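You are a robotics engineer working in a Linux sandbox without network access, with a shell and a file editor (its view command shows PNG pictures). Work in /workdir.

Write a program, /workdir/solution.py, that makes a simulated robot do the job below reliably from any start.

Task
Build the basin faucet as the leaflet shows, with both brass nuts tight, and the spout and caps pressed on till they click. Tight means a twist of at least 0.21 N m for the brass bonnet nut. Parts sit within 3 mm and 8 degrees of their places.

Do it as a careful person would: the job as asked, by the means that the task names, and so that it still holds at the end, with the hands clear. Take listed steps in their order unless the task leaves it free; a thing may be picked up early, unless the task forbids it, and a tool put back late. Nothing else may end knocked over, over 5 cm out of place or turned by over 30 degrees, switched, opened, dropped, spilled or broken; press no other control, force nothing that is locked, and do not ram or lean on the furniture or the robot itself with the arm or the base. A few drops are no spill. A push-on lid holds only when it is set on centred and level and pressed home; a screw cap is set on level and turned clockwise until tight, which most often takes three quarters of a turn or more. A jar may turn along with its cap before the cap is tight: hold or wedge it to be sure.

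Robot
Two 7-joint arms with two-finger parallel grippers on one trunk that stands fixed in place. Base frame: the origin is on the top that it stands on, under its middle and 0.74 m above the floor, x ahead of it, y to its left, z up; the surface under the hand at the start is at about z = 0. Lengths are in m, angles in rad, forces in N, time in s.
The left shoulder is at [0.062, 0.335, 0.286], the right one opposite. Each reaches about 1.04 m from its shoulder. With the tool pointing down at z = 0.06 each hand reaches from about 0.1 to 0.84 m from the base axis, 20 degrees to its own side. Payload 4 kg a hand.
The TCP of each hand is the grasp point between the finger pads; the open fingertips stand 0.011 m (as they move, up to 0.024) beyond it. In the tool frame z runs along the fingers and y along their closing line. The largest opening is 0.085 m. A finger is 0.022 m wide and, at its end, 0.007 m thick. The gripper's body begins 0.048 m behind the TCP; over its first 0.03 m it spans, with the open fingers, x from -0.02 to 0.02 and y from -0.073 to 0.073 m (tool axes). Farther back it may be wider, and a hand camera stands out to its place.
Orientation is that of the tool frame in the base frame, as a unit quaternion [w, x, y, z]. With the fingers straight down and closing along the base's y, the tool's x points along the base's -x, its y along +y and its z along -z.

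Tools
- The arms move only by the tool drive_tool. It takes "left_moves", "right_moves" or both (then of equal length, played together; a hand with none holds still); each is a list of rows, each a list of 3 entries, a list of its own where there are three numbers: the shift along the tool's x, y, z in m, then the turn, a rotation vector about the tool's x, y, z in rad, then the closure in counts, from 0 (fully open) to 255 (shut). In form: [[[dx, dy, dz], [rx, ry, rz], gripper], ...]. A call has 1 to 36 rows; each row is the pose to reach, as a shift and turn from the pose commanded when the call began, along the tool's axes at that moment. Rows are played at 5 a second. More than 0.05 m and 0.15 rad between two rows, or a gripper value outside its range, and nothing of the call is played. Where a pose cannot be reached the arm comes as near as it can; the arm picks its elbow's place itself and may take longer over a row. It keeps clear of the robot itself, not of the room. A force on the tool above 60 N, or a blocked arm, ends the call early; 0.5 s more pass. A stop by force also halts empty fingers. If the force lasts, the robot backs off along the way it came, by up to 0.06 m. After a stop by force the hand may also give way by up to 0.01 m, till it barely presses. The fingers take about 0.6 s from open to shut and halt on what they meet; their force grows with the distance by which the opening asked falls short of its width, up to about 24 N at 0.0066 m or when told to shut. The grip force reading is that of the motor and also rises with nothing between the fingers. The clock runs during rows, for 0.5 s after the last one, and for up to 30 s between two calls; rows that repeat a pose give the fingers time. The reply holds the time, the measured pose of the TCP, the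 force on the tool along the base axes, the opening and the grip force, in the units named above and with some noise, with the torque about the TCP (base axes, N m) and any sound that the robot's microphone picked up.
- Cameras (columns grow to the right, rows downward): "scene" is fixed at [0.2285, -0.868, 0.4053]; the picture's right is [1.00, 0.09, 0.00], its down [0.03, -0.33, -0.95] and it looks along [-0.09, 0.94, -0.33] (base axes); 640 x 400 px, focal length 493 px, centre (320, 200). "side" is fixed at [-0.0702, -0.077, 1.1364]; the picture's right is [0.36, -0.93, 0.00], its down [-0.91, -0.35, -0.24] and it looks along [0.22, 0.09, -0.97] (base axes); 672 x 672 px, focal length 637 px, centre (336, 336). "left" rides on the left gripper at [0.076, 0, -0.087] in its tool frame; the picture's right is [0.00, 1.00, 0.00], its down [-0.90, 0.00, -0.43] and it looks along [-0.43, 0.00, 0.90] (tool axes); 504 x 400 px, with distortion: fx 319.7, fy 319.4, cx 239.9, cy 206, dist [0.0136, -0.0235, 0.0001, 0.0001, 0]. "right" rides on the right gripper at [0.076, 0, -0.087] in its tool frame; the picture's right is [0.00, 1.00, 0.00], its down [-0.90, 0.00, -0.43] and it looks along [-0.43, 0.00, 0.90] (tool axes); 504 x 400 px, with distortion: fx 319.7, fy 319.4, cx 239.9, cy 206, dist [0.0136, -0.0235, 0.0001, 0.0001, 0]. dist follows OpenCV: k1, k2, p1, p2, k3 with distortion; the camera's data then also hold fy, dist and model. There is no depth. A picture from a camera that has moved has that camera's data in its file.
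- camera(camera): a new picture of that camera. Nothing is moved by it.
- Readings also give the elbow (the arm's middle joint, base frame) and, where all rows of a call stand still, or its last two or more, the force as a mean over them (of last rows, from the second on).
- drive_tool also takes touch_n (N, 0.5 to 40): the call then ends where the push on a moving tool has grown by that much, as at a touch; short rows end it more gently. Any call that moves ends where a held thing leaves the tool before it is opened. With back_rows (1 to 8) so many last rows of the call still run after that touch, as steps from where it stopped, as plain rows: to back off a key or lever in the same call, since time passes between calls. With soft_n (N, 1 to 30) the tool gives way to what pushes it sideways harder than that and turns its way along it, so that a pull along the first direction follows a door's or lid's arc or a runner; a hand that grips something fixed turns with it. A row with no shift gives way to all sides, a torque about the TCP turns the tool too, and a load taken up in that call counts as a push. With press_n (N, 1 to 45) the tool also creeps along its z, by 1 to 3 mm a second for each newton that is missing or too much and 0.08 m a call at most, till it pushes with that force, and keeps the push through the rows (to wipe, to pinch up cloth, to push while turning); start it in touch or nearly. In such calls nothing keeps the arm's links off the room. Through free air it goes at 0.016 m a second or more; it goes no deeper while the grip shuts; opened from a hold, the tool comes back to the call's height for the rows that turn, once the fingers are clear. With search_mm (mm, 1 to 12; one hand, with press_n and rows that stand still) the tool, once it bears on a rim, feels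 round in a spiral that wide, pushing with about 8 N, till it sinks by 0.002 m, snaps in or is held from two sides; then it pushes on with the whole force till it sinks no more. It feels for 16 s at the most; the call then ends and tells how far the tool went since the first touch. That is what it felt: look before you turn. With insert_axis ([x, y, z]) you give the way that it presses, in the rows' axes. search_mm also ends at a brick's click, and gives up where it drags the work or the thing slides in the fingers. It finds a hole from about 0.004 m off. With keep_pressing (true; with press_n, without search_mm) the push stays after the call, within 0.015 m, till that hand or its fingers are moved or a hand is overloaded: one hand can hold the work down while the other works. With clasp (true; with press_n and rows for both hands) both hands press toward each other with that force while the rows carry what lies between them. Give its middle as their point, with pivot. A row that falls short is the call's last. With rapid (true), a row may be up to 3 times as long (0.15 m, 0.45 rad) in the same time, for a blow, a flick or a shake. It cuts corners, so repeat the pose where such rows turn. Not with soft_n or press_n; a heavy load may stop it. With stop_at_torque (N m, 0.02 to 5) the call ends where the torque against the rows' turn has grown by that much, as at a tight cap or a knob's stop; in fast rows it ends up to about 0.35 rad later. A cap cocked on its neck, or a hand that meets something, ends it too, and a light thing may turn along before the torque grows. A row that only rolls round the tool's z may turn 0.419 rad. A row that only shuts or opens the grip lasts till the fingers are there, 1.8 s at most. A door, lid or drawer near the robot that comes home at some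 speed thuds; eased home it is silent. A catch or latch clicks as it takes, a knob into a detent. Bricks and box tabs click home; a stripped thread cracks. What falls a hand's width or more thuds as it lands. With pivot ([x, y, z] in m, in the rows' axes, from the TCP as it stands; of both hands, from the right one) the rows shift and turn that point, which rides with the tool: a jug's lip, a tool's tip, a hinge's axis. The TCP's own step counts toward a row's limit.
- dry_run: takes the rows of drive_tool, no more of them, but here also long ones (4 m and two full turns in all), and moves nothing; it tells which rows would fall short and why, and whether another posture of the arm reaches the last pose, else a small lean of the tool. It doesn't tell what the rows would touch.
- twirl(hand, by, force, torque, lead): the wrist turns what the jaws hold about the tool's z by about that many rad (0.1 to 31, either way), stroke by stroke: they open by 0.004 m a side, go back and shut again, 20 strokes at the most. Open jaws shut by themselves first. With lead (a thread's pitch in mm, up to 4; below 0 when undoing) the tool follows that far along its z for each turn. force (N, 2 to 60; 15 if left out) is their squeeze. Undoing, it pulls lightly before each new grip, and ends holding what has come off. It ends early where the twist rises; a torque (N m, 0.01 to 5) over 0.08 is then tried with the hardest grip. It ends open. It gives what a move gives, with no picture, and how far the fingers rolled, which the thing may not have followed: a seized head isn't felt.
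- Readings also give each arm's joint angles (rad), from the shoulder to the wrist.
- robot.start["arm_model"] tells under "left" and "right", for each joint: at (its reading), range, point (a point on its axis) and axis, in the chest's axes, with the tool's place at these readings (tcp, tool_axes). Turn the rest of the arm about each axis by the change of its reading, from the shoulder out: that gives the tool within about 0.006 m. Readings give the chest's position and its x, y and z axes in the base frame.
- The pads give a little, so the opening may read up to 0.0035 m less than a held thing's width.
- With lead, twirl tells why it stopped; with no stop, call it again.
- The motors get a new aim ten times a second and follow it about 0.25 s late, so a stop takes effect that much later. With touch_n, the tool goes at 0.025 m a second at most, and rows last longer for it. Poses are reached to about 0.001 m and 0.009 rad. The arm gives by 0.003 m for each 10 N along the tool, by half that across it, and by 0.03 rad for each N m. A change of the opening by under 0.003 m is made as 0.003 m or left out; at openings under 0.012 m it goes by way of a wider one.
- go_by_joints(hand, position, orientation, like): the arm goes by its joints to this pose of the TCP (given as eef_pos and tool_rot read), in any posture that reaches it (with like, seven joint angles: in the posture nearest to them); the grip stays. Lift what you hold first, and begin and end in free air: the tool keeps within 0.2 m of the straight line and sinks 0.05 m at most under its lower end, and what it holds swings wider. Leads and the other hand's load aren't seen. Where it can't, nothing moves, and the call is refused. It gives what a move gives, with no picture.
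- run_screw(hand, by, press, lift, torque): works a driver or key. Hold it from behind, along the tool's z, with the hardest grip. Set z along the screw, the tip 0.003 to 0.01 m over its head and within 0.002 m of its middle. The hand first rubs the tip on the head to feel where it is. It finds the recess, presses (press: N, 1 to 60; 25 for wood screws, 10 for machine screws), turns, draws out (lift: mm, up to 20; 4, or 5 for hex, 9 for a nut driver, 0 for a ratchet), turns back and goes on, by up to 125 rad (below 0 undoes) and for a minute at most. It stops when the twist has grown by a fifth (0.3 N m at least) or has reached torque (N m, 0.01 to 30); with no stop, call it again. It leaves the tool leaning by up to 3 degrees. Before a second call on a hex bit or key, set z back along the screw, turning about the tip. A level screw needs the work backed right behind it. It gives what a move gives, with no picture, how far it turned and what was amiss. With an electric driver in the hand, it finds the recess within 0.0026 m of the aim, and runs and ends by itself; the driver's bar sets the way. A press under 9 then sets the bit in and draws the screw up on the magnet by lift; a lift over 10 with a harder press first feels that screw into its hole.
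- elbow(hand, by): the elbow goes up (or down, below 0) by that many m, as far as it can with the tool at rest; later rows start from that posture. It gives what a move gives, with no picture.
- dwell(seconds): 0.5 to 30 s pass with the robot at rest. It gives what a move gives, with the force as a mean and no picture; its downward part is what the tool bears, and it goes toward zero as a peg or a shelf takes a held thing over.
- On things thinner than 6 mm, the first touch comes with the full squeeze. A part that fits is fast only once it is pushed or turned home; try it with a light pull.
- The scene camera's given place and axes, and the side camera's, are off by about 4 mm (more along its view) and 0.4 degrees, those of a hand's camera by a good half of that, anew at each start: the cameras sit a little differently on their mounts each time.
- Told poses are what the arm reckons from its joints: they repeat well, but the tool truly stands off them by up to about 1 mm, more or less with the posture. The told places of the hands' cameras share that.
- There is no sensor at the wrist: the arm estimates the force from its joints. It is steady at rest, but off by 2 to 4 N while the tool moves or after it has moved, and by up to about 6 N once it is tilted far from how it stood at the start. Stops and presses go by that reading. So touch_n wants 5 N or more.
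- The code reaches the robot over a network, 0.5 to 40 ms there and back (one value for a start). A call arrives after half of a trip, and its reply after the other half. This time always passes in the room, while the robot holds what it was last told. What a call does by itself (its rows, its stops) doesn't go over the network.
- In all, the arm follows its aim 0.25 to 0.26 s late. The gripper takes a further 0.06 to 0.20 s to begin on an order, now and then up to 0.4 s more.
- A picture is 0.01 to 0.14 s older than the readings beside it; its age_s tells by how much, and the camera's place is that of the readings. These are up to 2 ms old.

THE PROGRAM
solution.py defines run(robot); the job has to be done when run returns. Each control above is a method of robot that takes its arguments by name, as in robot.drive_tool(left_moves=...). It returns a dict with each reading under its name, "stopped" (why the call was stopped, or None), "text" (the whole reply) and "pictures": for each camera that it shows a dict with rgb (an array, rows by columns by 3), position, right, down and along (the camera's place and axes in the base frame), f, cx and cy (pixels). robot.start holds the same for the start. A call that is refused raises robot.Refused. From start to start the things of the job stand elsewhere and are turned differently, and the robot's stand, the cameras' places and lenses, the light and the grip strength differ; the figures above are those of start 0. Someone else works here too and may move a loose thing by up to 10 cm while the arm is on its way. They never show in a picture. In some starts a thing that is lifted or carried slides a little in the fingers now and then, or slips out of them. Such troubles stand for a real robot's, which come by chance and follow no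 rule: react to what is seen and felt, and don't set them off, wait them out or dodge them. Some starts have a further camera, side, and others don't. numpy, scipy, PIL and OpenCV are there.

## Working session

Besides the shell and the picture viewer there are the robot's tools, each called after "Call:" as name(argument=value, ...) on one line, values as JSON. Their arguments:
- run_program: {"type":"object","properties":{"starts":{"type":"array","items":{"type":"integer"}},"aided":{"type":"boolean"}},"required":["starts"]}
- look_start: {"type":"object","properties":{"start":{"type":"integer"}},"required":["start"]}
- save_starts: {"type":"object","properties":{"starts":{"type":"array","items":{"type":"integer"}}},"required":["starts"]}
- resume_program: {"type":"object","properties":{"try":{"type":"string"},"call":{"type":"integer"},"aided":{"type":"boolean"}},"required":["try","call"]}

Start 0 reads:
clock: 0.0
left_eef_pos: [0.5084, 0.3921, 0.3197]
left_tool_rot: [0.001, 0.0, 1.0, 0.0]
left_force: [0.0, 0.0, 0.0]
left_torque: [0.0, 0.0, 0.0]
left_opening: 0.0852
left_grasp_force: 0.0
left_joint angles: [0.476, 0.443, 0.969, 1.417, -0.363, 1.468, -2.658]
left_elbow: [0.228, 0.252, 0.6642]
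right_eef_pos: [0.4528, -0.0797, 0.2957]
right_tool_rot: [0.0, 0.001, 1.0, 0.0]
right_force: [0.0, 0.0, 0.0]
right_torque: [0.0, 0.0, 0.0]
right_opening: 0.0852
right_grasp_force: 0.0
right_joint angles: [0.354, 0.41, -0.321, 1.398, 0.129, 1.353, 2.463]
right_elbow: [0.2179, -0.278, 0.6718]
chest position: [-0.0, 0.0002, 0.2857]
chest axes: [[1.0, -0.0002, 0.0], [0.0002, 1.0, 0.0], [0.0, 0.0, 1.0]]
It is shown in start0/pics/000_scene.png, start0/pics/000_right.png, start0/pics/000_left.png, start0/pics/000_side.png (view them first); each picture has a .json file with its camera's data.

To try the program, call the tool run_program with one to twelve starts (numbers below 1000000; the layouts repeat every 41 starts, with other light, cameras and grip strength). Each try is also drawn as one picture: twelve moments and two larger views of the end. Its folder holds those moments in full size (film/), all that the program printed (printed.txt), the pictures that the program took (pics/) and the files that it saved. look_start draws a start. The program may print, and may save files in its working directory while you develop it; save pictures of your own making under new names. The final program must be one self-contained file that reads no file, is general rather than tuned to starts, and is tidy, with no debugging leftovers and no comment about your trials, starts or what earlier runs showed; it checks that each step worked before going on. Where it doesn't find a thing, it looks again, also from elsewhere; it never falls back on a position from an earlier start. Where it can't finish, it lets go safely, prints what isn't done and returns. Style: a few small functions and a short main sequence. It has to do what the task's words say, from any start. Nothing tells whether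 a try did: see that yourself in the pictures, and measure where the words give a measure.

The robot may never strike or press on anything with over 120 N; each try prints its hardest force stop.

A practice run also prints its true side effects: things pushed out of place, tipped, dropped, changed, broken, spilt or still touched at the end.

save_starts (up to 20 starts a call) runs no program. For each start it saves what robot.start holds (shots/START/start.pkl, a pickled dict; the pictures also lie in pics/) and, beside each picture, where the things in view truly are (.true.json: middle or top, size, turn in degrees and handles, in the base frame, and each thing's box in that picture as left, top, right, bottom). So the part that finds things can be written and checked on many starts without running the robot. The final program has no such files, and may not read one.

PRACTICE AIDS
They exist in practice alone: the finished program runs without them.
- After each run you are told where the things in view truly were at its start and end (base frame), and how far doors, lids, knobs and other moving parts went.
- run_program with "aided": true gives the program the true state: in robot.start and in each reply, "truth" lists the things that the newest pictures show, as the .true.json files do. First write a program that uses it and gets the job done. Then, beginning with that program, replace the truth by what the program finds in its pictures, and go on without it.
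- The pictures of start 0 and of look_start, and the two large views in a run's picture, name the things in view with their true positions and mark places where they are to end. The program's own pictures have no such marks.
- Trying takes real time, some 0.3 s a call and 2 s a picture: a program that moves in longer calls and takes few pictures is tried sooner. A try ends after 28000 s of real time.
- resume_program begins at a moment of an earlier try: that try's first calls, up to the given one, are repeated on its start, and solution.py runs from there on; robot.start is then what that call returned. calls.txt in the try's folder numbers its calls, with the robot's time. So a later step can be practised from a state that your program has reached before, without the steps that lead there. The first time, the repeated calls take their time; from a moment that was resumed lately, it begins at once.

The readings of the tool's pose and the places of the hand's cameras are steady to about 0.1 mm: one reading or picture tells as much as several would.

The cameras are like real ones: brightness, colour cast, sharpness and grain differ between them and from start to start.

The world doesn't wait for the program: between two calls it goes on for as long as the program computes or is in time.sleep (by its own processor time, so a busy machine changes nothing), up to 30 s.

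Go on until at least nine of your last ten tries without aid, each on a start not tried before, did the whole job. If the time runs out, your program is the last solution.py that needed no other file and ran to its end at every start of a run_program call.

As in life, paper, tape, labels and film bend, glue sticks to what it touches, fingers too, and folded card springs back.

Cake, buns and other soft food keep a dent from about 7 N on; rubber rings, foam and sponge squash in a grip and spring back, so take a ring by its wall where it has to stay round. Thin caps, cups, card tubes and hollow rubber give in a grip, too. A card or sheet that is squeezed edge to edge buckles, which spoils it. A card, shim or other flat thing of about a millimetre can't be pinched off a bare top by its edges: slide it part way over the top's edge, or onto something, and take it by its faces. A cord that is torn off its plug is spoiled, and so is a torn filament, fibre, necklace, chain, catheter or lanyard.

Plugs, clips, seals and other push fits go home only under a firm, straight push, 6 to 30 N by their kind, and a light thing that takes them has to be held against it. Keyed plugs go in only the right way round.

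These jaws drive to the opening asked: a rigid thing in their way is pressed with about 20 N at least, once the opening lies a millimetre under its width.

```bash
cd /workdir; ls -laR . | head -50; cat start0/pics/*.json; nproc; free -g; python3 -c "import cv2, scipy, numpy; print(cv2.__version__, scipy.__version__, numpy.__version__)"
```

```text
.:
total 16
drwxr-xr-x  4 agent agent 4096 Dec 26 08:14 .
drwxr-xr-x 22 root  root  4096 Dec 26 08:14 ..
drwxr-xr-x  2 agent agent 4096 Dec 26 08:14 pics
drwxr-xr-x  3 agent agent 4096 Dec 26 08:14 start0

./pics:
total 8
drwxr-xr-x 2 agent agent 4096 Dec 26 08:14 .
drwxr-xr-x 4 agent agent 4096 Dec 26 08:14 ..

./start0:
total 12
drwxr-xr-x 3 agent agent 4096 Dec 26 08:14 .
drwxr-xr-x 4 agent agent 4096 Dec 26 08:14 ..
drwxr-xr-x 2 agent agent 4096 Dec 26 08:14 pics

./start0/pics:
total 1460
drwxr-xr-x 2 agent agent   4096 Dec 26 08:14 .
drwxr-xr-x 3 agent agent   4096 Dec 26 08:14 ..
-rw-r--r-- 1 agent agent    269 Jan  1  1970 000_left.json
-rw-r--r-- 1 agent agent 239165 Jan  1  1970 000_left.png
-rw-r--r-- 1 agent agent    272 Jan  1  1970 000_right.json
-rw-r--r-- 1 agent agent 229722 Jan  1  1970 000_right.png
-rw-r--r-- 1 agent agent    195 Jan  1  1970 000_scene.json
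-rw-r--r-- 1 agent agent 426188 Jan  1  1970 000_scene.png
-rw-r--r-- 1 agent agent    199 Jan  1  1970 000_side.json
-rw-r--r-- 1 agent agent 564205 Jan  1  1970 000_side.png
{"position": [0.4329, 0.3927, 0.4081], "right": [-0.0, 1.0, 0.0017], "down": [0.9019, -0.0007, 0.432], "along": [0.432, 0.0015, -0.9019], "f": 319.7, "cx": 239.9, "cy": 206.0, "fy": 319.4, "dist": [0.0136, -0.0235, 0.0001, 0.0001, 0], "model": "radial", "age_s": 0.045}{"position": [0.3771, -0.079, 0.3828], "right": [0.0009, 1.0, 0.0017], "down": [0.9023, -0.0016, 0.4312], "along": [0.4313, 0.001, -0.9023], "f": 319.7, "cx": 239.9, "cy": 206.0, "fy": 319.4, "dist": [0.0136, -0.0235, 0.0001, 0.0001, 0], "model": "radial", "age_s": 0.027}{"position": [0.2285, -0.868, 0.4053], "right": [0.9958, 0.092, 0.0], "down": [0.0301, -0.3253, -0.9451], "along": [-0.087, 0.9411, -0.3267], "f": 493.4, "cx": 320.0, "cy": 200.0, "age_s": 0.032}{"position": [-0.0702, -0.077, 1.1364], "right": [0.3593, -0.9332, 0.0], "down": [-0.9066, -0.3491, -0.2369], "along": [0.2211, 0.0851, -0.9715], "f": 637.1, "cx": 336.0, "cy": 336.0, "age_s": 0.025}2
               total        used        free      shared  buff/cache   available
Mem:               3           0           3           0           0           3
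Swap:              0           0           0
4.12.0 1.16.1 2.3.5
```

View /workdir/start0/pics/000_scene.png

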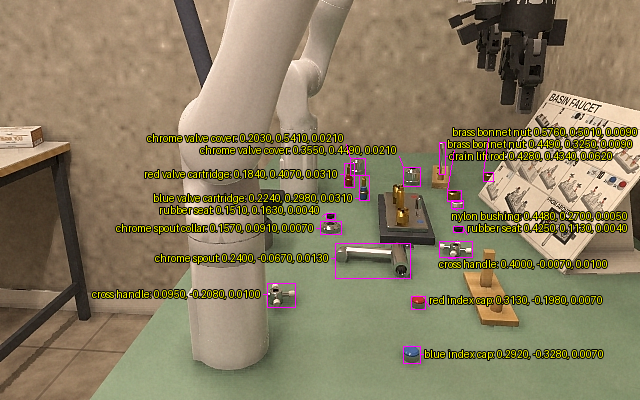

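View /workdir/start0/pics/000_right.png

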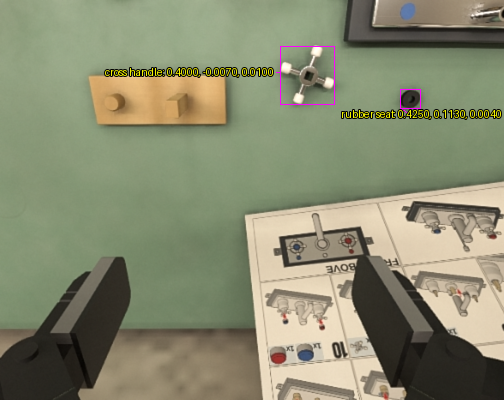

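View /workdir/start0/pics/000_left.png

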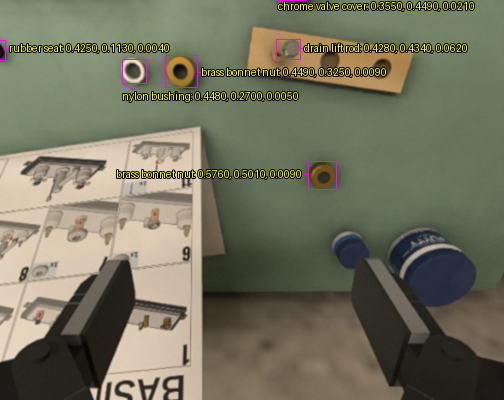

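View /workdir/start0/pics/000_side.png

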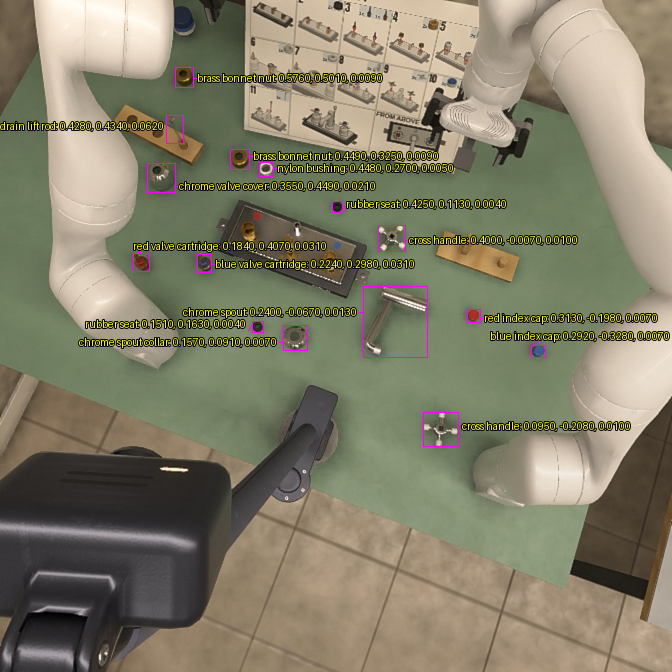

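Call:
save_starts(starts=[0,1,2,3,4,5,6,7,8,9,10,11,12,13,14,15,16,17,18,19])

```text
shots/0: start.pkl, pics/000_scene.true.json, pics/000_right.true.json, pics/000_left.true.json, pics/000_side.true.json
shots/1: start.pkl, pics/000_scene.true.json, pics/000_right.true.json, pics/000_left.true.json, pics/000_side.true.json
shots/2: start.pkl, pics/000_scene.true.json, pics/000_right.true.json, pics/000_left.true.json, pics/000_side.true.json
shots/3: start.pkl, pics/000_scene.true.json, pics/000_right.true.json, pics/000_left.true.json, pics/000_side.true.json
shots/4: start.pkl, pics/000_scene.true.json, pics/000_right.true.json, pics/000_left.true.json, pics/000_side.true.json
shots/5: start.pkl, pics/000_scene.true.json, pics/000_right.true.json, pics/000_left.true.json, pics/000_side.true.json
shots/6: start.pkl, pics/000_scene.true.json, pics/000_right.true.json, pics/000_left.true.json, pics/000_side.true.json
shots/7: start.pkl, pics/000_scene.true.json, pics/000_right.true.json, pics/000_left.true.json, pics/000_side.true.json
shots/8: start.pkl, pics/000_scene.true.json, pics/000_right.true.json, pics/000_left.true.json, pics/000_side.true.json
shots/9: start.pkl, pics/000_scene.true.json, pics/000_right.true.json, pics/000_left.true.json, pics/000_side.true.json
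shots/10: start.pkl, pics/000_scene.true.json, pics/000_right.true.json, pics/000_left.true.json, pics/000_side.true.json
shots/11: start.pkl, pics/000_scene.true.json, pics/000_right.true.json, pics/000_left.true.json, pics/000_side.true.json
shots/12: start.pkl, pics/000_scene.true.json, pics/000_right.true.json, pics/000_left.true.json, pics/000_side.true.json
shots/13: start.pkl, pics/000_scene.true.json, pics/000_right.true.json, pics/000_left.true.json, pics/000_side.true.json
shots/14: start.pkl, pics/000_scene.true.json, pics/000_right.true.json, pics/000_left.true.json, pics/000_side.true.json
shots/15: start.pkl, pics/000_scene.true.json, pics/000_right.true.json, pics/000_left.true.json, pics/000_side.true.json
shots/16: start.pkl, pics/000_scene.true.json, pics/000_right.true.json, pics/000_left.true.json, pics/000_side.true.json
shots/17: start.pkl, pics/000_scene.true.json, pics/000_right.true.json, pics/000_left.true.json, pics/000_side.true.json
shots/18: start.pkl, pics/000_scene.true.json, pics/000_right.true.json, pics/000_left.true.json, pics/000_side.true.json
shots/19: start.pkl, pics/000_scene.true.json, pics/000_right.true.json, pics/000_left.true.json, pics/000_side.true.json
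```

Call:
look_start(start=1)

```text
clock: 0.0
left_eef_pos: [0.3696, 0.0713, 0.3746]
left_tool_rot: [0.0, 0.0, 1.0, 0.0]
left_force: [0.0, 0.0, 0.0]
left_torque: [0.0, 0.0, 0.0]
left_opening: 0.0852
left_grasp_force: 0.1
left_joint angles: [0.599, 0.218, -0.122, 1.395, 0.026, 1.531, 2.421]
left_elbow: [0.1382, 0.2829, 0.6972]
right_eef_pos: [0.4538, -0.2996, 0.3031]
right_tool_rot: [0.001, 0.001, 1.0, 0.0]
right_force: [0.0, 0.0, 0.0]
right_torque: [0.0, 0.0, 0.0]
right_opening: 0.0852
right_grasp_force: 0.1
right_joint angles: [-0.798, 0.654, -1.525, 1.593, 0.656, 1.522, 2.389]
right_elbow: [0.227, -0.5179, 0.623]
chest position: [0.0001, -0.0001, 0.2859]
chest axes: [[1.0, -0.0002, 0.0], [0.0002, 1.0, 0.0], [0.0, 0.0, 1.0]]
pictures: runs/002_start1/pics/000_scene.png, runs/002_start1/pics/000_right.png, runs/002_start1/pics/000_left.png, runs/002_start1/pics/000_side.png
```

```bash
cd /workdir; ls -R shots/0 runs; cat shots/0/pics/000_side.true.json; echo; python3 -c "
import pickle
d=pickle.load(open('shots/0/start.pkl','rb'))
for k,v in d.items():
    if k=='pictures':
        for c,p in v.items(): print(c,{a:(b if a!='rgb' else b.shape) for a,b in p.items()})
    else: print(k,repr(v))
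"
```

```text
runs:
002_start1

runs/002_start1:
pics

runs/002_start1/pics:
000_left.json
000_left.png
000_right.json
000_right.png
000_scene.json
000_scene.png
000_side.json
000_side.png

shots/0:
pics
start.pkl

shots/0/pics:
000_left.json
000_left.png
000_left.true.json
000_right.json
000_right.png
000_right.true.json
000_scene.json
000_scene.png
000_scene.true.json
000_side.json
000_side.png
000_side.true.json
{"time_s": 0.0, "things": [{"name": "rubber seat", "centre": [0.425, 0.113, 0.004], "size": [0.019, 0.019, 0.008], "yaw": 84.0, "tilt": 0, "foot_top_z": [0.0, 0.008], "box": [332, 201, 342, 212]}, {"name": "red valve cartridge", "centre": [0.184, 0.407, 0.031], "size": [0.025, 0.025, 0.062], "yaw": 60.0, "tilt": 0, "foot_top_z": [0.0, 0.062], "box": [133, 253, 149, 271]}, {"name": "chrome valve cover", "centre": [0.355, 0.449, 0.021], "size": [0.046, 0.046, 0.042], "yaw": -152.0, "tilt": 0, "foot_top_z": [0.0, 0.042], "box": [147, 163, 175, 192]}, {"name": "cross handle", "centre": [0.095, -0.208, 0.01], "size": [0.059, 0.059, 0.02], "yaw": -167.0, "tilt": 0, "foot_top_z": [0.0, 0.02], "box": [423, 412, 458, 446]}, {"name": "rubber seat", "centre": [0.151, 0.163, 0.004], "size": [0.019, 0.019, 0.008], "yaw": 133.0, "tilt": 0, "foot_top_z": [0.0, 0.008], "box": [252, 321, 263, 332]}, {"name": "blue valve cartridge", "centre": [0.224, 0.298, 0.031], "size": [0.025, 0.025, 0.062], "yaw": -27.0, "tilt": 0, "foot_top_z": [0.0, 0.062], "box": [197, 254, 211, 272]}, {"name": "chrome valve cover", "centre": [0.203, 0.541, 0.021], "size": [0.046, 0.046, 0.042], "yaw": -9.0, "tilt": 0, "foot_top_z": [0.0, 0.042]}, {"name": "cross handle", "centre": [0.4, -0.007, 0.01], "size": [0.059, 0.059, 0.02], "yaw": -18.0, "tilt": 0, "foot_top_z": [0.0, 0.02], "box": [378, 225, 405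, 251]}, {"name": "nylon bushing", "centre": [0.448, 0.27, 0.005], "size": [0.026, 0.026, 0.01], "yaw": 56.0, "tilt": 0, "foot_top_z": [0.0, 0.01], "box": [259, 162, 273, 176]}, {"name": "chrome spout collar", "centre": [0.157, 0.091, 0.007], "size": [0.044, 0.044, 0.014], "yaw": -30.0, "tilt": 0, "foot_top_z": [0.0, 0.014], "box": [283, 325, 307, 350]}, {"name": "drain lift rod", "centre": [0.428, 0.434, 0.062], "size": [0.014, 0.014, 0.113], "yaw": -98.0, "tilt": 2, "foot_top_z": [0.005, 0.118], "box": [166, 115, 183, 143]}, {"name": "brass bonnet nut", "centre": [0.449, 0.325, 0.009], "size": [0.033, 0.033, 0.018], "yaw": -169.0, "tilt": 0, "foot_top_z": [0.0, 0.018], "box": [230, 149, 249, 169]}, {"name": "red index cap", "centre": [0.313, -0.198, 0.007], "size": [0.021, 0.021, 0.013], "yaw": 128.0, "tilt": 0, "foot_top_z": [0.0, 0.013], "box": [467, 309, 480, 322]}, {"name": "brass bonnet nut", "centre": [0.576, 0.501, 0.009], "size": [0.033, 0.033, 0.018], "yaw": -167.0, "tilt": 0, "foot_top_z": [0.0, 0.018], "box": [175, 67, 193, 87]}, {"name": "blue index cap", "centre": [0.292, -0.328, 0.007], "size": [0.021, 0.021, 0.013], "yaw": 85.0, "tilt": 0, "foot_top_z": [0.0, 0.013], "box": [531, 345, 545, 357]}, {"name": "chrome spout", "centre": [0.24, -0.067, 0.013], "size": [0.03, 0.132, 0.089], "yaw": -179.0, "tilt": 90, "foot_top_z": [-0.004, 0.031], "box": [363, 286, 427, 357]}]}
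stopped None
text 'clock: 0.0\nleft_eef_pos: [0.5084, 0.3921, 0.3197]\nleft_tool_rot: [0.001, 0.0, 1.0, 0.0]\nleft_force: [0.0, 0.0, 0.0]\nleft_torque: [0.0, 0.0, 0.0]\nleft_opening: 0.0852\nleft_grasp_force: 0.0\nleft_joint angles: [0.476, 0.443, 0.969, 1.417, -0.363, 1.468, -2.658]\nleft_elbow: [0.228, 0.252, 0.6642]\nright_eef_pos: [0.4528, -0.0797, 0.2957]\nright_tool_rot: [0.0, 0.001, 1.0, 0.0]\nright_force: [0.0, 0.0, 0.0]\nright_torque: [0.0, 0.0, 0.0]\nright_opening: 0.0852\nright_grasp_force: 0.0\nright_joint angles: [0.354, 0.41, -0.321, 1.398, 0.129, 1.353, 2.463]\nright_elbow: [0.2179, -0.278, 0.6718]\nchest position: [-0.0, 0.0002, 0.2857]\nchest axes: [[1.0, -0.0002, 0.0], [0.0002, 1.0, 0.0], [0.0, 0.0, 1.0]]'
clock 0.0
left_eef_pos [0.5084, 0.3921, 0.3197]
left_tool_rot [0.001, 0.0, 1.0, 0.0]
left_force [0.0, 0.0, 0.0]
left_torque [0.0, 0.0, 0.0]
left_opening 0.0852
left_grasp_force 0.0
left_joint angles [0.476, 0.443, 0.969, 1.417, -0.363, 1.468, -2.658]
left_elbow [0.228, 0.252, 0.6642]
right_eef_pos [0.4528, -0.0797, 0.2957]
right_tool_rot [0.0, 0.001, 1.0, 0.0]
right_force [0.0, 0.0, 0.0]
right_torque [0.0, 0.0, 0.0]
right_opening 0.0852
right_grasp_force 0.0
right_joint angles [0.354, 0.41, -0.321, 1.398, 0.129, 1.353, 2.463]
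right_elbow [0.2179, -0.278, 0.6718]
chest position [-0.0, 0.0002, 0.2857]
chest axes [[1.0, -0.0002, 0.0], [0.0002, 1.0, 0.0], [0.0, 0.0, 1.0]]
scene {'position': array([ 0.2285, -0.868 ,  0.4053]), 'right': array([0.9958, 0.092 , 0.    ]), 'down': array([ 0.0301, -0.3253, -0.9451]), 'along': array([-0.087 ,  0.9411, -0.3267]), 'f': 493.4, 'cx': 320.0, 'cy': 200.0, 'age_s': 0.032, 'rgb': (400, 640, 3)}
right {'position': array([ 0.3771, -0.079 ,  0.3828]), 'right': array([9.0e-04, 1.0e+00, 1.7e-03]), 'down': array([ 0.9023, -0.0016,  0.4312]), 'along': array([ 0.4313,  0.001 , -0.9023]), 'f': 319.7, 'cx': 239.9, 'cy': 206.0, 'fy': 319.4, 'dist': array([ 0.0136, -0.0235,  0.0001,  0.0001,  0.    ]), 'model': 'radial', 'age_s': 0.027, 'rgb': (400, 504, 3)}
left {'position': array([0.4329, 0.3927, 0.4081]), 'right': array([-0.    ,  1.    ,  0.0017]), 'down': array([ 9.019e-01, -7.000e-04,  4.320e-01]), 'along': array([ 0.432 ,  0.0015, -0.9019]), 'f': 319.7, 'cx': 239.9, 'cy': 206.0, 'fy': 319.4, 'dist': array([ 0.0136, -0.0235,  0.0001,  0.0001,  0.    ]), 'model': 'radial', 'age_s': 0.045, 'rgb': (400, 504, 3)}
side {'position': array([-0.0702, -0.077 ,  1.1364]), 'right': array([ 0.3593, -0.9332,  0.    ]), 'down': array([-0.9066, -0.3491, -0.2369]), 'along': array([ 0.2211,  0.0851, -0.9715]), 'f': 637.1, 'cx': 336.0, 'cy': 336.0, 'age_s': 0.025, 'rgb': (672, 672, 3)}
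arm_model {'left': {'at': [0.47613, 0.44331, 0.96918, 1.41773, -0.36355, 1.4673, -2.65814], 'range': [[-3.05433, 3.05433], [-2.19911, 2.19911], [-3.05433, 3.05433], [0.03491, 2.53073], [-3.05433, 3.05433], [-2.04204, 2.04204], [-3.05433, 3.05433]], 'point': [[0.06, 0.33, -0.1283], [0.0625, 0.3348, 0.0], [0.1456, 0.2991, 0.1901], [0.2284, 0.2523, 0.3779], [0.4145, 0.3433, 0.3543], [0.5079, 0.3922, 0.3435], [0.5081, 0.3921, 0.176]], 'axis': [[0.0, 0.0, -1.0], [0.4584, 0.8887, 0.0], [0.3813, -0.1967, 0.9033], [-0.4024, 0.8444, 0.3537], [0.8807, 0.4625, -0.1021], [-0.465, 0.8853, 0.0], [0.001, 0.0005, -1.0]], 'slides': [False, False, False, False, False, False, False], 'tcp': [0.5083, 0.3922, 0.034], 'tool_axes': [[-1.0, -0.0001, -0.001], [-0.0001, 1.0, 0.0005], [0.001, 0.0005, -1.0]]}, 'right': {'at': [0.35483, 0.41103, -0.32027, 1.39818, 0.12881, 1.35298, 2.46249], 'range': [[-3.05433, 3.05433], [-2.19911, 2.19911], [-3.05433, 3.05433], [0.03491, 2.53073], [-3.05433, 3.05433], [-2.04204, 2.04204], [-3.05433, 3.05433]], 'point': [[0.06, -0.33, -0.1283], [0.0619, -0.335, 0.0], [0.1429, -0.3118, 0.1929], [0.2179, -0.2776, 0.3866], [0.3725, -0.1449, 0.3423], [0.453, -0.0799, 0.3194], [0.4528, -0.0797, 0.152]], 'axis': [[0.0, 0.0, 1.0], [-0.3474, 0.9377, 0.0], [-0.3746, -0.1388, -0.9167], [-0.6004, 0.7898, 0.1258], [-0.7604, -0.6125, 0.216], [-0.6272, 0.7788, 0.0004], [0.0002, -0.0004, 1.0]], 'slides': [False, False, False, False, False, False, False], 'tcp': [0.4528, -0.0796, 0.0099], 'tool_axes': [[-1.0, 0.001, 0.0002], [0.001, 1.0, 0.0004], [-0.0002, 0.0004, -1.0]]}}
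```

View /workdir/runs/002_start1/pics/000_side.png

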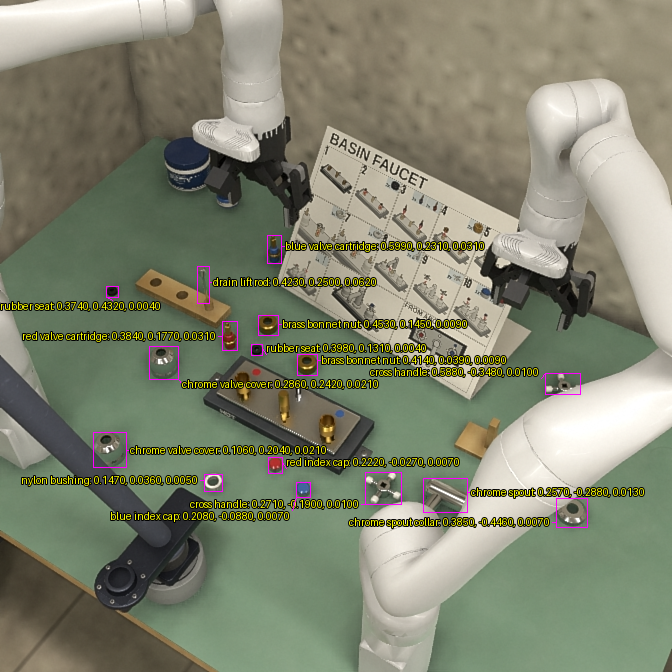

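View /workdir/runs/002_start1/pics/000_scene.png

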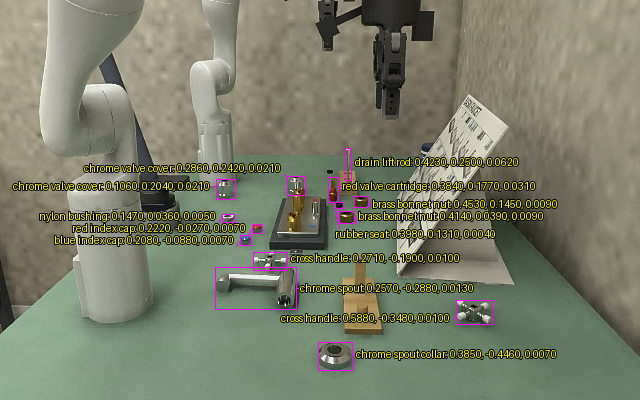

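Call:
save_starts(starts=[20,21,22,23,24,25,26,27,28,29,30,31,32,33,34,35,36,37,38,39])

```text
shots/20: start.pkl, pics/000_scene.true.json, pics/000_right.true.json, pics/000_left.true.json, pics/000_side.true.json
shots/21: start.pkl, pics/000_scene.true.json, pics/000_right.true.json, pics/000_left.true.json, pics/000_side.true.json
shots/22: start.pkl, pics/000_scene.true.json, pics/000_right.true.json, pics/000_left.true.json, pics/000_side.true.json
shots/23: start.pkl, pics/000_scene.true.json, pics/000_right.true.json, pics/000_left.true.json, pics/000_side.true.json
shots/24: start.pkl, pics/000_scene.true.json, pics/000_right.true.json, pics/000_left.true.json, pics/000_side.true.json
shots/25: start.pkl, pics/000_scene.true.json, pics/000_right.true.json, pics/000_left.true.json, pics/000_side.true.json
shots/26: start.pkl, pics/000_scene.true.json, pics/000_right.true.json, pics/000_left.true.json, pics/000_side.true.json
shots/27: start.pkl, pics/000_scene.true.json, pics/000_right.true.json, pics/000_left.true.json, pics/000_side.true.json
shots/28: start.pkl, pics/000_scene.true.json, pics/000_right.true.json, pics/000_left.true.json, pics/000_side.true.json
shots/29: start.pkl, pics/000_scene.true.json, pics/000_right.true.json, pics/000_left.true.json, pics/000_side.true.json
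shots/30: start.pkl, pics/000_scene.true.json, pics/000_right.true.json, pics/000_left.true.json, pics/000_side.true.json
shots/31: start.pkl, pics/000_scene.true.json, pics/000_right.true.json, pics/000_left.true.json, pics/000_side.true.json
shots/32: start.pkl, pics/000_scene.true.json, pics/000_right.true.json, pics/000_left.true.json, pics/000_side.true.json
shots/33: start.pkl, pics/000_scene.true.json, pics/000_right.true.json, pics/000_left.true.json, pics/000_side.true.json
shots/34: start.pkl, pics/000_scene.true.json, pics/000_right.true.json, pics/000_left.true.json, pics/000_side.true.json
shots/35: start.pkl, pics/000_scene.true.json, pics/000_right.true.json, pics/000_left.true.json, pics/000_side.true.json
shots/36: start.pkl, pics/000_scene.true.json, pics/000_right.true.json, pics/000_left.true.json, pics/000_side.true.json
shots/37: start.pkl, pics/000_scene.true.json, pics/000_right.true.json, pics/000_left.true.json, pics/000_side.true.json
shots/38: start.pkl, pics/000_scene.true.json, pics/000_right.true.json, pics/000_left.true.json, pics/000_side.true.json
shots/39: start.pkl, pics/000_scene.true.json, pics/000_right.true.json, pics/000_left.true.json, pics/000_side.true.json
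```

Call:
save_starts(starts=[40,41,42,43])

```text
shots/40: start.pkl, pics/000_scene.true.json, pics/000_right.true.json, pics/000_left.true.json, pics/000_side.true.json
shots/41: start.pkl, pics/000_scene.true.json, pics/000_right.true.json, pics/000_left.true.json, pics/000_side.true.json
shots/42: start.pkl, pics/000_scene.true.json, pics/000_right.true.json, pics/000_left.true.json, pics/000_side.true.json
shots/43: start.pkl, pics/000_scene.true.json, pics/000_right.true.json, pics/000_left.true.json, pics/000_side.true.json
```

```bash
cd /workdir; mkdir -p tools out; cat > tools/ranges.py <<'E'
import json,glob,pickle,numpy as np,collections
import cv2
allp=collections.defaultdict(list)
for s in range(44):
    th={}
    for f in glob.glob(f'shots/{s}/pics/*.true.json'):
        for t in json.load(open(f))['things']:
            th[(t['name'],tuple(t['centre']))]=t
    d=pickle.load(open(f'shots/{s}/start.pkl','rb'))
    print(s,len(th),list(d['pictures']),d['left_eef_pos'],d['right_eef_pos'],[ (c,np.round(p['position'],2).tolist(),p['f'],p['rgb'].shape[:2]) for c,p in d['pictures'].items() if c in('scene','side')], d['pictures']['left']['f'],d['pictures']['left']['rgb'].shape,d['pictures']['right']['f'])
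    for k,t in th.items(): allp[k[0]].append(t['centre']+t['size']+[t['yaw'],t['tilt']])
for k,v in allp.items():
    v=np.array(v); print(k,len(v),v.min(0),v.max(0))
E
python3 tools/ranges.py; python3 -c "import matplotlib; print(matplotlib.__version__)"; pip list 2>/dev/null
```

```text
0 16 ['scene', 'right', 'left', 'side'] [0.5084, 0.3921, 0.3197] [0.4528, -0.0797, 0.2957] [('scene', [0.23, -0.87, 0.41], 493.4, (400, 640)), ('side', [-0.07, -0.08, 1.14], 637.1, (672, 672))] 319.7 (400, 504, 3) 319.7
1 16 ['scene', 'right', 'left', 'side'] [0.3696, 0.0713, 0.3746] [0.4538, -0.2996, 0.3031] [('scene', [0.38, -0.96, 0.39], 477.1, (400, 640)), ('side', [-0.39, -0.52, 1.21], 923.2, (672, 672))] 319.7 (400, 504, 3) 319.7
2 16 ['scene', 'right', 'left', 'side'] [0.4007, 0.2262, 0.3553] [0.3637, -0.0952, 0.3589] [('scene', [0.46, -0.85, 0.56], 420.0, (400, 640)), ('side', [-0.06, 0.11, 1.16], 681.4, (672, 672))] 319.7 (400, 504, 3) 319.7
3 16 ['scene', 'right', 'left', 'side'] [0.3599, 0.1096, 0.3749] [0.3921, -0.2401, 0.2993] [('scene', [-0.38, 0.32, 0.54], 546.5, (400, 640)), ('side', [0.65, 0.28, 1.14], 762.8, (672, 672))] 319.7 (400, 504, 3) 319.7
4 16 ['scene', 'right', 'left', 'side'] [0.4969, 0.2212, 0.2905] [0.4382, -0.1382, 0.2661] [('scene', [0.52, -0.88, 0.42], 448.8, (400, 640)), ('side', [-0.02, 0.07, 1.14], 704.3, (672, 672))] 319.7 (400, 504, 3) 319.7
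5 16 ['scene', 'right', 'left', 'side'] [0.5365, 0.0852, 0.2802] [0.3624, -0.2827, 0.3619] [('scene', [0.22, -0.96, 0.56], 426.4, (400, 640)), ('side', [0.06, -0.26, 1.15], 728.9, (672, 672))] 319.7 (400, 504, 3) 319.7
6 16 ['scene', 'right', 'left', 'side'] [0.3685, -0.0737, 0.3471] [0.4282, -0.4586, 0.3495] [('scene', [-0.65, -1.32, 0.62], 549.5, (400, 640)), ('side', [-0.21, -0.13, 1.16], 609.3, (672, 672))] 319.7 (400, 504, 3) 319.7
7 16 ['scene', 'right', 'left', 'side'] [0.4582, 0.0359, 0.3756] [0.3702, -0.2727, 0.3265] [('scene', [0.26, -0.95, 0.55], 482.3, (400, 640)), ('side', [-0.11, 0.04, 1.13], 703.5, (672, 672))] 319.7 (400, 504, 3) 319.7
8 16 ['scene', 'right', 'left', 'side'] [0.5137, 0.3595, 0.2884] [0.3699, -0.0705, 0.3657] [('scene', [0.43, -0.79, 0.46], 479.1, (400, 640)), ('side', [-0.13, -0.43, 0.93], 819.7, (672, 672))] 319.7 (400, 504, 3) 319.7
9 16 ['scene', 'right', 'left', 'side'] [0.3997, 0.2267, 0.2877] [0.4191, -0.1893, 0.3534] [('scene', [0.41, -0.84, 0.46], 438.6, (400, 640)), ('side', [-0.02, -0.1, 1.13], 635.5, (672, 672))] 319.7 (400, 504, 3) 319.7
10 16 ['scene', 'right', 'left', 'side'] [0.4337, 0.3277, 0.2931] [0.3738, -0.0444, 0.3178] [('scene', [0.43, -0.66, 0.34], 469.6, (400, 640)), ('side', [-0.02, 0.11, 1.12], 702.2, (672, 672))] 319.7 (400, 504, 3) 319.7
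11 16 ['scene', 'right', 'left', 'side'] [0.46, -0.0123, 0.36] [0.4559, -0.5418, 0.2981] [('scene', [0.21, -1.1, 0.41], 447.9, (400, 640)), ('side', [-0.23, -0.17, 1.45], 795.7, (672, 672))] 319.7 (400, 504, 3) 319.7
12 16 ['scene', 'right', 'left', 'side'] [0.4397, 0.1349, 0.3335] [0.3713, -0.2714, 0.3562] [('scene', [0.46, -0.88, 0.53], 482.2, (400, 640)), ('side', [-0.14, 0.1, 1.12], 621.0, (672, 672))] 319.7 (400, 504, 3) 319.7
13 16 ['scene', 'right', 'left', 'side'] [0.43, 0.333, 0.3672] [0.3637, -0.0966, 0.3646] [('scene', [-0.73, 0.25, 0.65], 549.5, (400, 640)), ('side', [0.11, 0.4, 1.44], 923.2, (672, 672))] 319.7 (400, 504, 3) 319.7
14 16 ['scene', 'right', 'left', 'side'] [0.432, 0.3298, 0.3616] [0.4553, -0.0642, 0.2673] [('scene', [-1.12, -0.26, 0.94], 549.5, (400, 640)), ('side', [0.42, 0.48, 1.23], 635.9, (672, 672))] 319.7 (400, 504, 3) 319.7
15 16 ['scene', 'right', 'left', 'side'] [0.5429, -0.015, 0.3103] [0.4557, -0.6289, 0.2765] [('scene', [-0.24, -1.13, 0.52], 549.5, (400, 640)), ('side', [-0.25, -0.15, 1.52], 923.2, (672, 672))] 319.7 (400, 504, 3) 319.7
16 16 ['scene', 'right', 'left', 'side'] [0.4589, -0.019, 0.3748] [0.4654, -0.5394, 0.3074] [('scene', [-0.16, -1.39, 0.55], 549.5, (400, 640)), ('side', [-0.12, -0.04, 1.47], 762.7, (672, 672))] 319.7 (400, 504, 3) 319.7
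17 16 ['scene', 'right', 'left', 'side'] [0.4051, 0.6267, 0.3073] [0.3761, 0.0115, 0.282] [('scene', [0.3, 0.15, 1.19], 469.4, (400, 640)), ('side', [-0.37, -0.35, 0.82], 667.7, (672, 672))] 319.7 (400, 504, 3) 319.7
18 16 ['scene', 'right', 'left', 'side'] [0.4315, 0.1576, 0.3094] [0.4217, -0.1831, 0.3208] [('scene', [0.25, -0.82, 0.48], 443.5, (400, 640)), ('side', [0.03, 0.04, 1.15], 598.2, (672, 672))] 319.7 (400, 504, 3) 319.7
19 16 ['scene', 'right', 'left', 'side'] [0.456, -0.06, 0.3639] [0.4689, -0.5115, 0.3147] [('scene', [0.07, -1.11, 0.46], 454.2, (400, 640)), ('side', [-0.01, -0.01, 1.14], 705.3, (672, 672))] 319.7 (400, 504, 3) 319.7
20 16 ['scene', 'right', 'left', 'side'] [0.4085, 0.4757, 0.315] [0.3733, 0.0449, 0.3006] [('scene', [0.4, -1.06, 0.6], 549.5, (400, 640)), ('side', [-0.03, -0.04, 1.08], 567.2, (672, 672))] 319.7 (400, 504, 3) 319.7
21 16 ['scene', 'right', 'left', 'side'] [0.3627, 0.1015, 0.3666] [0.4308, -0.3311, 0.3165] [('scene', [0.01, -1.29, 0.57], 549.5, (400, 640)), ('side', [0.01, -0.24, 1.14], 682.1, (672, 672))] 319.7 (400, 504, 3) 319.7
22 16 ['scene', 'right', 'left', 'side'] [0.4077, 0.2126, 0.2828] [0.4269, -0.1702, 0.3495] [('scene', [0.49, -0.76, 0.5], 429.8, (400, 640)), ('side', [-0.01, 0.16, 1.11], 574.7, (672, 672))] 319.7 (400, 504, 3) 319.7
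23 16 ['scene', 'right', 'left', 'side'] [0.4211, 0.1852, 0.3187] [0.472, -0.2705, 0.3366] [('scene', [0.41, -0.87, 0.5], 469.5, (400, 640)), ('side', [0.07, 0.0, 1.12], 719.8, (672, 672))] 319.7 (400, 504, 3) 319.7
24 16 ['scene', 'right', 'left', 'side'] [0.4509, 0.0902, 0.2681] [0.4458, -0.3109, 0.3036] [('scene', [0.55, -0.83, 0.38], 457.4, (400, 640)), ('side', [-0.17, -0.26, 1.42], 897.3, (672, 672))] 319.7 (400, 504, 3) 319.7
25 16 ['scene', 'right', 'left', 'side'] [0.46, -0.0016, 0.3748] [0.3439, -0.5112, 0.3532] [('scene', [0.66, -1.01, 0.44], 441.6, (400, 640)), ('side', [-0.08, -0.99, 0.54], 594.2, (672, 672))] 319.7 (400, 504, 3) 319.7
26 16 ['scene', 'right', 'left', 'side'] [0.4121, 0.2043, 0.37] [0.4265, -0.1716, 0.3291] [('scene', [0.59, -0.76, 0.44], 467.7, (400, 640)), ('side', [-0.03, 0.09, 1.19], 726.8, (672, 672))] 319.7 (400, 504, 3) 319.7
27 16 ['scene', 'right', 'left', 'side'] [0.3657, 0.2789, 0.3273] [0.372, -0.0557, 0.3281] [('scene', [-0.34, -0.3, 0.51], 467.5, (400, 640)), ('side', [0.74, 0.36, 1.06], 781.9, (672, 672))] 319.7 (400, 504, 3) 319.7
28 16 ['scene', 'right', 'left', 'side'] [0.4541, -0.0733, 0.375] [0.3858, -0.4949, 0.3468] [('scene', [-0.2, -1.1, 0.43], 549.5, (400, 640)), ('side', [0.24, 0.08, 1.54], 894.4, (672, 672))] 319.7 (400, 504, 3) 319.7
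29 16 ['scene', 'right', 'left', 'side'] [0.46, -0.0007, 0.3757] [0.438, -0.5437, 0.3231] [('scene', [-0.39, -1.33, 0.44], 549.5, (400, 640)), ('side', [-0.19, -0.2, 1.52], 805.3, (672, 672))] 319.7 (400, 504, 3) 319.7
30 16 ['scene', 'right', 'left', 'side'] [0.3641, 0.0938, 0.3689] [0.4504, -0.3038, 0.2824] [('scene', [0.25, -0.94, 0.54], 466.7, (400, 640)), ('side', [-0.28, -0.37, 0.98], 769.1, (672, 672))] 319.7 (400, 504, 3) 319.7
31 16 ['scene', 'right', 'left', 'side'] [0.4261, 0.1724, 0.2953] [0.4403, -0.1334, 0.3292] [('scene', [0.64, -1.25, 0.44], 549.5, (400, 640)), ('side', [-0.11, 0.01, 1.1], 661.7, (672, 672))] 319.7 (400, 504, 3) 319.7
32 16 ['scene', 'right', 'left', 'side'] [0.5078, 0.1943, 0.2788] [0.473, -0.2677, 0.332] [('scene', [0.37, -0.94, 0.41], 522.1, (400, 640)), ('side', [0.02, -0.02, 1.19], 717.8, (672, 672))] 319.7 (400, 504, 3) 319.7
33 16 ['scene', 'right', 'left', 'side'] [0.4394, 0.6102, 0.2816] [0.3746, 0.0344, 0.2844] [('scene', [0.32, -0.73, 0.57], 492.8, (400, 640)), ('side', [-0.11, 0.03, 1.16], 616.2, (672, 672))] 319.7 (400, 504, 3) 319.7
34 16 ['scene', 'right', 'left', 'side'] [0.3578, 0.1163, 0.3608] [0.4677, -0.2769, 0.2774] [('scene', [0.25, -0.89, 0.38], 511.7, (400, 640)), ('side', [0.01, -0.11, 1.11], 687.6, (672, 672))] 319.7 (400, 504, 3) 319.7
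35 16 ['scene', 'right', 'left', 'side'] [0.4743, 0.265, 0.3486] [0.3651, -0.0906, 0.3678] [('scene', [-0.27, 1.21, 0.46], 549.5, (400, 640)), ('side', [0.83, 0.42, 1.49], 839.8, (672, 672))] 319.7 (400, 504, 3) 319.7
36 16 ['scene', 'right', 'left', 'side'] [0.3658, 0.0884, 0.3747] [0.4619, -0.2861, 0.3306] [('scene', [-0.93, -1.02, 0.84], 549.5, (400, 640)), ('side', [-0.22, -0.1, 1.4], 912.3, (672, 672))] 319.7 (400, 504, 3) 319.7
37 16 ['scene', 'right', 'left', 'side'] [0.4585, 0.0331, 0.3751] [0.4979, -0.4254, 0.3344] [('scene', [0.23, -1.01, 0.45], 479.7, (400, 640)), ('side', [-0.1, -0.16, 1.14], 599.9, (672, 672))] 319.7 (400, 504, 3) 319.7
38 16 ['scene', 'right', 'left', 'side'] [0.4023, 0.584, 0.2921] [0.4521, 0.0823, 0.2948] [('scene', [0.58, -0.61, 0.48], 466.6, (400, 640)), ('side', [0.0, 0.04, 1.09], 662.1, (672, 672))] 319.7 (400, 504, 3) 319.7
39 16 ['scene', 'right', 'left', 'side'] [0.5427, -0.0283, 0.3024] [0.4137, -0.4122, 0.3181] [('scene', [-0.82, -0.91, 0.42], 549.5, (400, 640)), ('side', [-0.18, -0.06, 1.48], 923.2, (672, 672))] 319.7 (400, 504, 3) 319.7
40 16 ['scene', 'right', 'left', 'side'] [0.4599, -0.0241, 0.3749] [0.4653, -0.5345, 0.2837] [('scene', [-0.45, -1.23, 0.44], 549.5, (400, 640)), ('side', [-0.02, 0.04, 1.15], 671.0, (672, 672))] 319.7 (400, 504, 3) 319.7
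41 16 ['scene', 'right', 'left', 'side'] [0.4611, 0.2886, 0.3192] [0.4525, -0.0839, 0.3453] [('scene', [0.09, -0.87, 0.34], 528.4, (400, 640)), ('side', [-0.05, 0.08, 1.16], 755.6, (672, 672))] 319.7 (400, 504, 3) 319.7
42 16 ['scene', 'right', 'left', 'side'] [0.4377, 0.1404, 0.2789] [0.4058, -0.2163, 0.3653] [('scene', [0.16, -0.92, 0.53], 479.9, (400, 640)), ('side', [-0.03, 0.09, 1.12], 615.5, (672, 672))] 319.7 (400, 504, 3) 319.7
43 16 ['scene', 'right', 'left', 'side'] [0.3996, 0.2271, 0.309] [0.4437, -0.1211, 0.328] [('scene', [0.43, -1.18, 0.72], 549.5, (400, 640)), ('side', [-0.16, -0.44, 0.99], 629.4, (672, 672))] 319.7 (400, 504, 3) 319.7
rubber seat 85 [ 1.09e-01 -2.35e-01  4.00e-03  1.90e-02  1.90e-02  8.00e-03 -1.75e+02
  0.00e+00] [8.07e-01 5.44e-01 4.00e-03 1.90e-02 1.90e-02 8.00e-03 1.78e+02 0.00e+00]
red valve cartridge 44 [ 4.10e-02 -1.02e-01  3.10e-02  2.50e-02  2.50e-02  6.20e-02 -1.78e+02
  0.00e+00] [8.96e-01 6.44e-01 3.10e-02 2.50e-02 2.50e-02 6.20e-02 1.72e+02 0.00e+00]
chrome valve cover 88 [-2.00e-03 -2.42e-01  2.10e-02  4.60e-02  4.60e-02  4.20e-02 -1.80e+02
  0.00e+00] [9.95e-01 6.91e-01 2.10e-02 4.60e-02 4.60e-02 4.20e-02 1.75e+02 0.00e+00]
cross handle 88 [-1.00e-02 -7.33e-01  1.00e-02  5.90e-02  5.90e-02  2.00e-02 -1.79e+02
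  0.00e+00] [5.88e-01 2.55e-01 1.00e-02 5.90e-02 5.90e-02 2.00e-02 1.78e+02 0.00e+00]
blue valve cartridge 44 [ 6.60e-02 -1.66e-01  1.00e-02  2.50e-02  2.50e-02  6.20e-02 -1.73e+02
  0.00e+00] [9.49e-01 7.19e-01 3.10e-02 2.50e-02 2.50e-02 6.20e-02 1.76e+02 1.03e+02]
nylon bushing 44 [ 3.10e-02 -6.28e-01  5.00e-03  2.60e-02  2.60e-02  1.00e-02 -1.66e+02
  0.00e+00] [5.85e-01 2.70e-01 5.00e-03 2.60e-02 2.60e-02 1.00e-02 1.79e+02 0.00e+00]
chrome spout collar 44 [ 3.10e-02 -6.83e-01  7.00e-03  4.40e-02  4.40e-02  1.40e-02 -1.71e+02
  0.00e+00] [6.13e-01 2.90e-01 7.00e-03 4.40e-02 4.40e-02 1.40e-02 1.76e+02 0.00e+00]
drain lift rod 44 [ 2.84e-01 -1.22e-01  6.20e-02  1.40e-02  1.40e-02  1.13e-01 -1.78e+02
  2.00e+00] [7.99e-01 5.51e-01 6.20e-02 1.40e-02 1.40e-02 1.13e-01 1.75e+02 2.00e+00]
brass bonnet nut 88 [ 6.90e-02 -3.37e-01  9.00e-03  3.30e-02  3.30e-02  1.80e-02 -1.79e+02
  0.00e+00] [9.20e-01 6.99e-01 9.00e-03 3.30e-02 3.30e-02 1.80e-02 1.76e+02 0.00e+00]
red index cap 44 [ 1.21e-01 -5.64e-01  7.00e-03  2.10e-02  2.10e-02  1.30e-02 -1.69e+02
  0.00e+00] [5.78e-01 2.47e-01 7.00e-03 2.10e-02 2.10e-02 1.30e-02 1.72e+02 0.00e+00]
blue index cap 44 [ 1.22e-01 -5.45e-01  7.00e-03  2.10e-02  2.10e-02  1.30e-02 -1.78e+02
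  0.00e+00] [5.50e-01 3.14e-01 7.00e-03 2.10e-02 2.10e-02 1.30e-02 1.66e+02 0.00e+00]
chrome spout 44 [ 1.34e-01 -5.24e-01  1.30e-02  3.00e-02  1.32e-01  8.90e-02 -1.79e+02
  6.50e+01] [5.46e-01 2.79e-01 2.30e-02 3.00e-02 1.32e-01 8.90e-02 1.75e+02 1.03e+02]
spout rest 2 [ 4.25e-01 -1.49e-01  3.60e-02  5.20e-02  1.48e-01  7.20e-02 -1.42e+02
  0.00e+00] [ 4.98e-01 -6.90e-02  3.60e-02  5.20e-02  1.48e-01  7.20e-02  1.80e+02
  0.00e+00]
leaflet 1 [ 6.21e-01 -7.00e-02  1.33e-01  4.20e-01  1.93e-01  2.65e-01 -9.70e+01
  0.00e+00] [ 6.21e-01 -7.00e-02  1.33e-01  4.20e-01  1.93e-01  2.65e-01 -9.70e+01
  0.00e+00]Traceback (most recent call last):
  File "<string>", line 1, in <module>
    import matplotlib; print(matplotlib.__version__)
    ^^^^^^^^^^^^^^^^^
ModuleNotFoundError: No module named 'matplotlib'
```

```bash
cd /workdir; cat > tools/sheet.py <<'E'
import pickle,numpy as np,cv2,sys
def load(s): return pickle.load(open(f'shots/{s}/start.pkl','rb'))
for k in range(0,42,6):
    ims=[]
    for s in range(k,k+6):
        im=load(s)['pictures']['side']['rgb'][:,:,::-1].copy()
        cv2.putText(im,str(s),(10,30),0,1,(0,0,255),2); ims.append(im)
    cv2.imwrite(f'out/side{k}.png',np.vstack([np.hstack(ims[:3]),np.hstack(ims[3:])]))
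E
python3 tools/sheet.py
```

```text
(no output)
```

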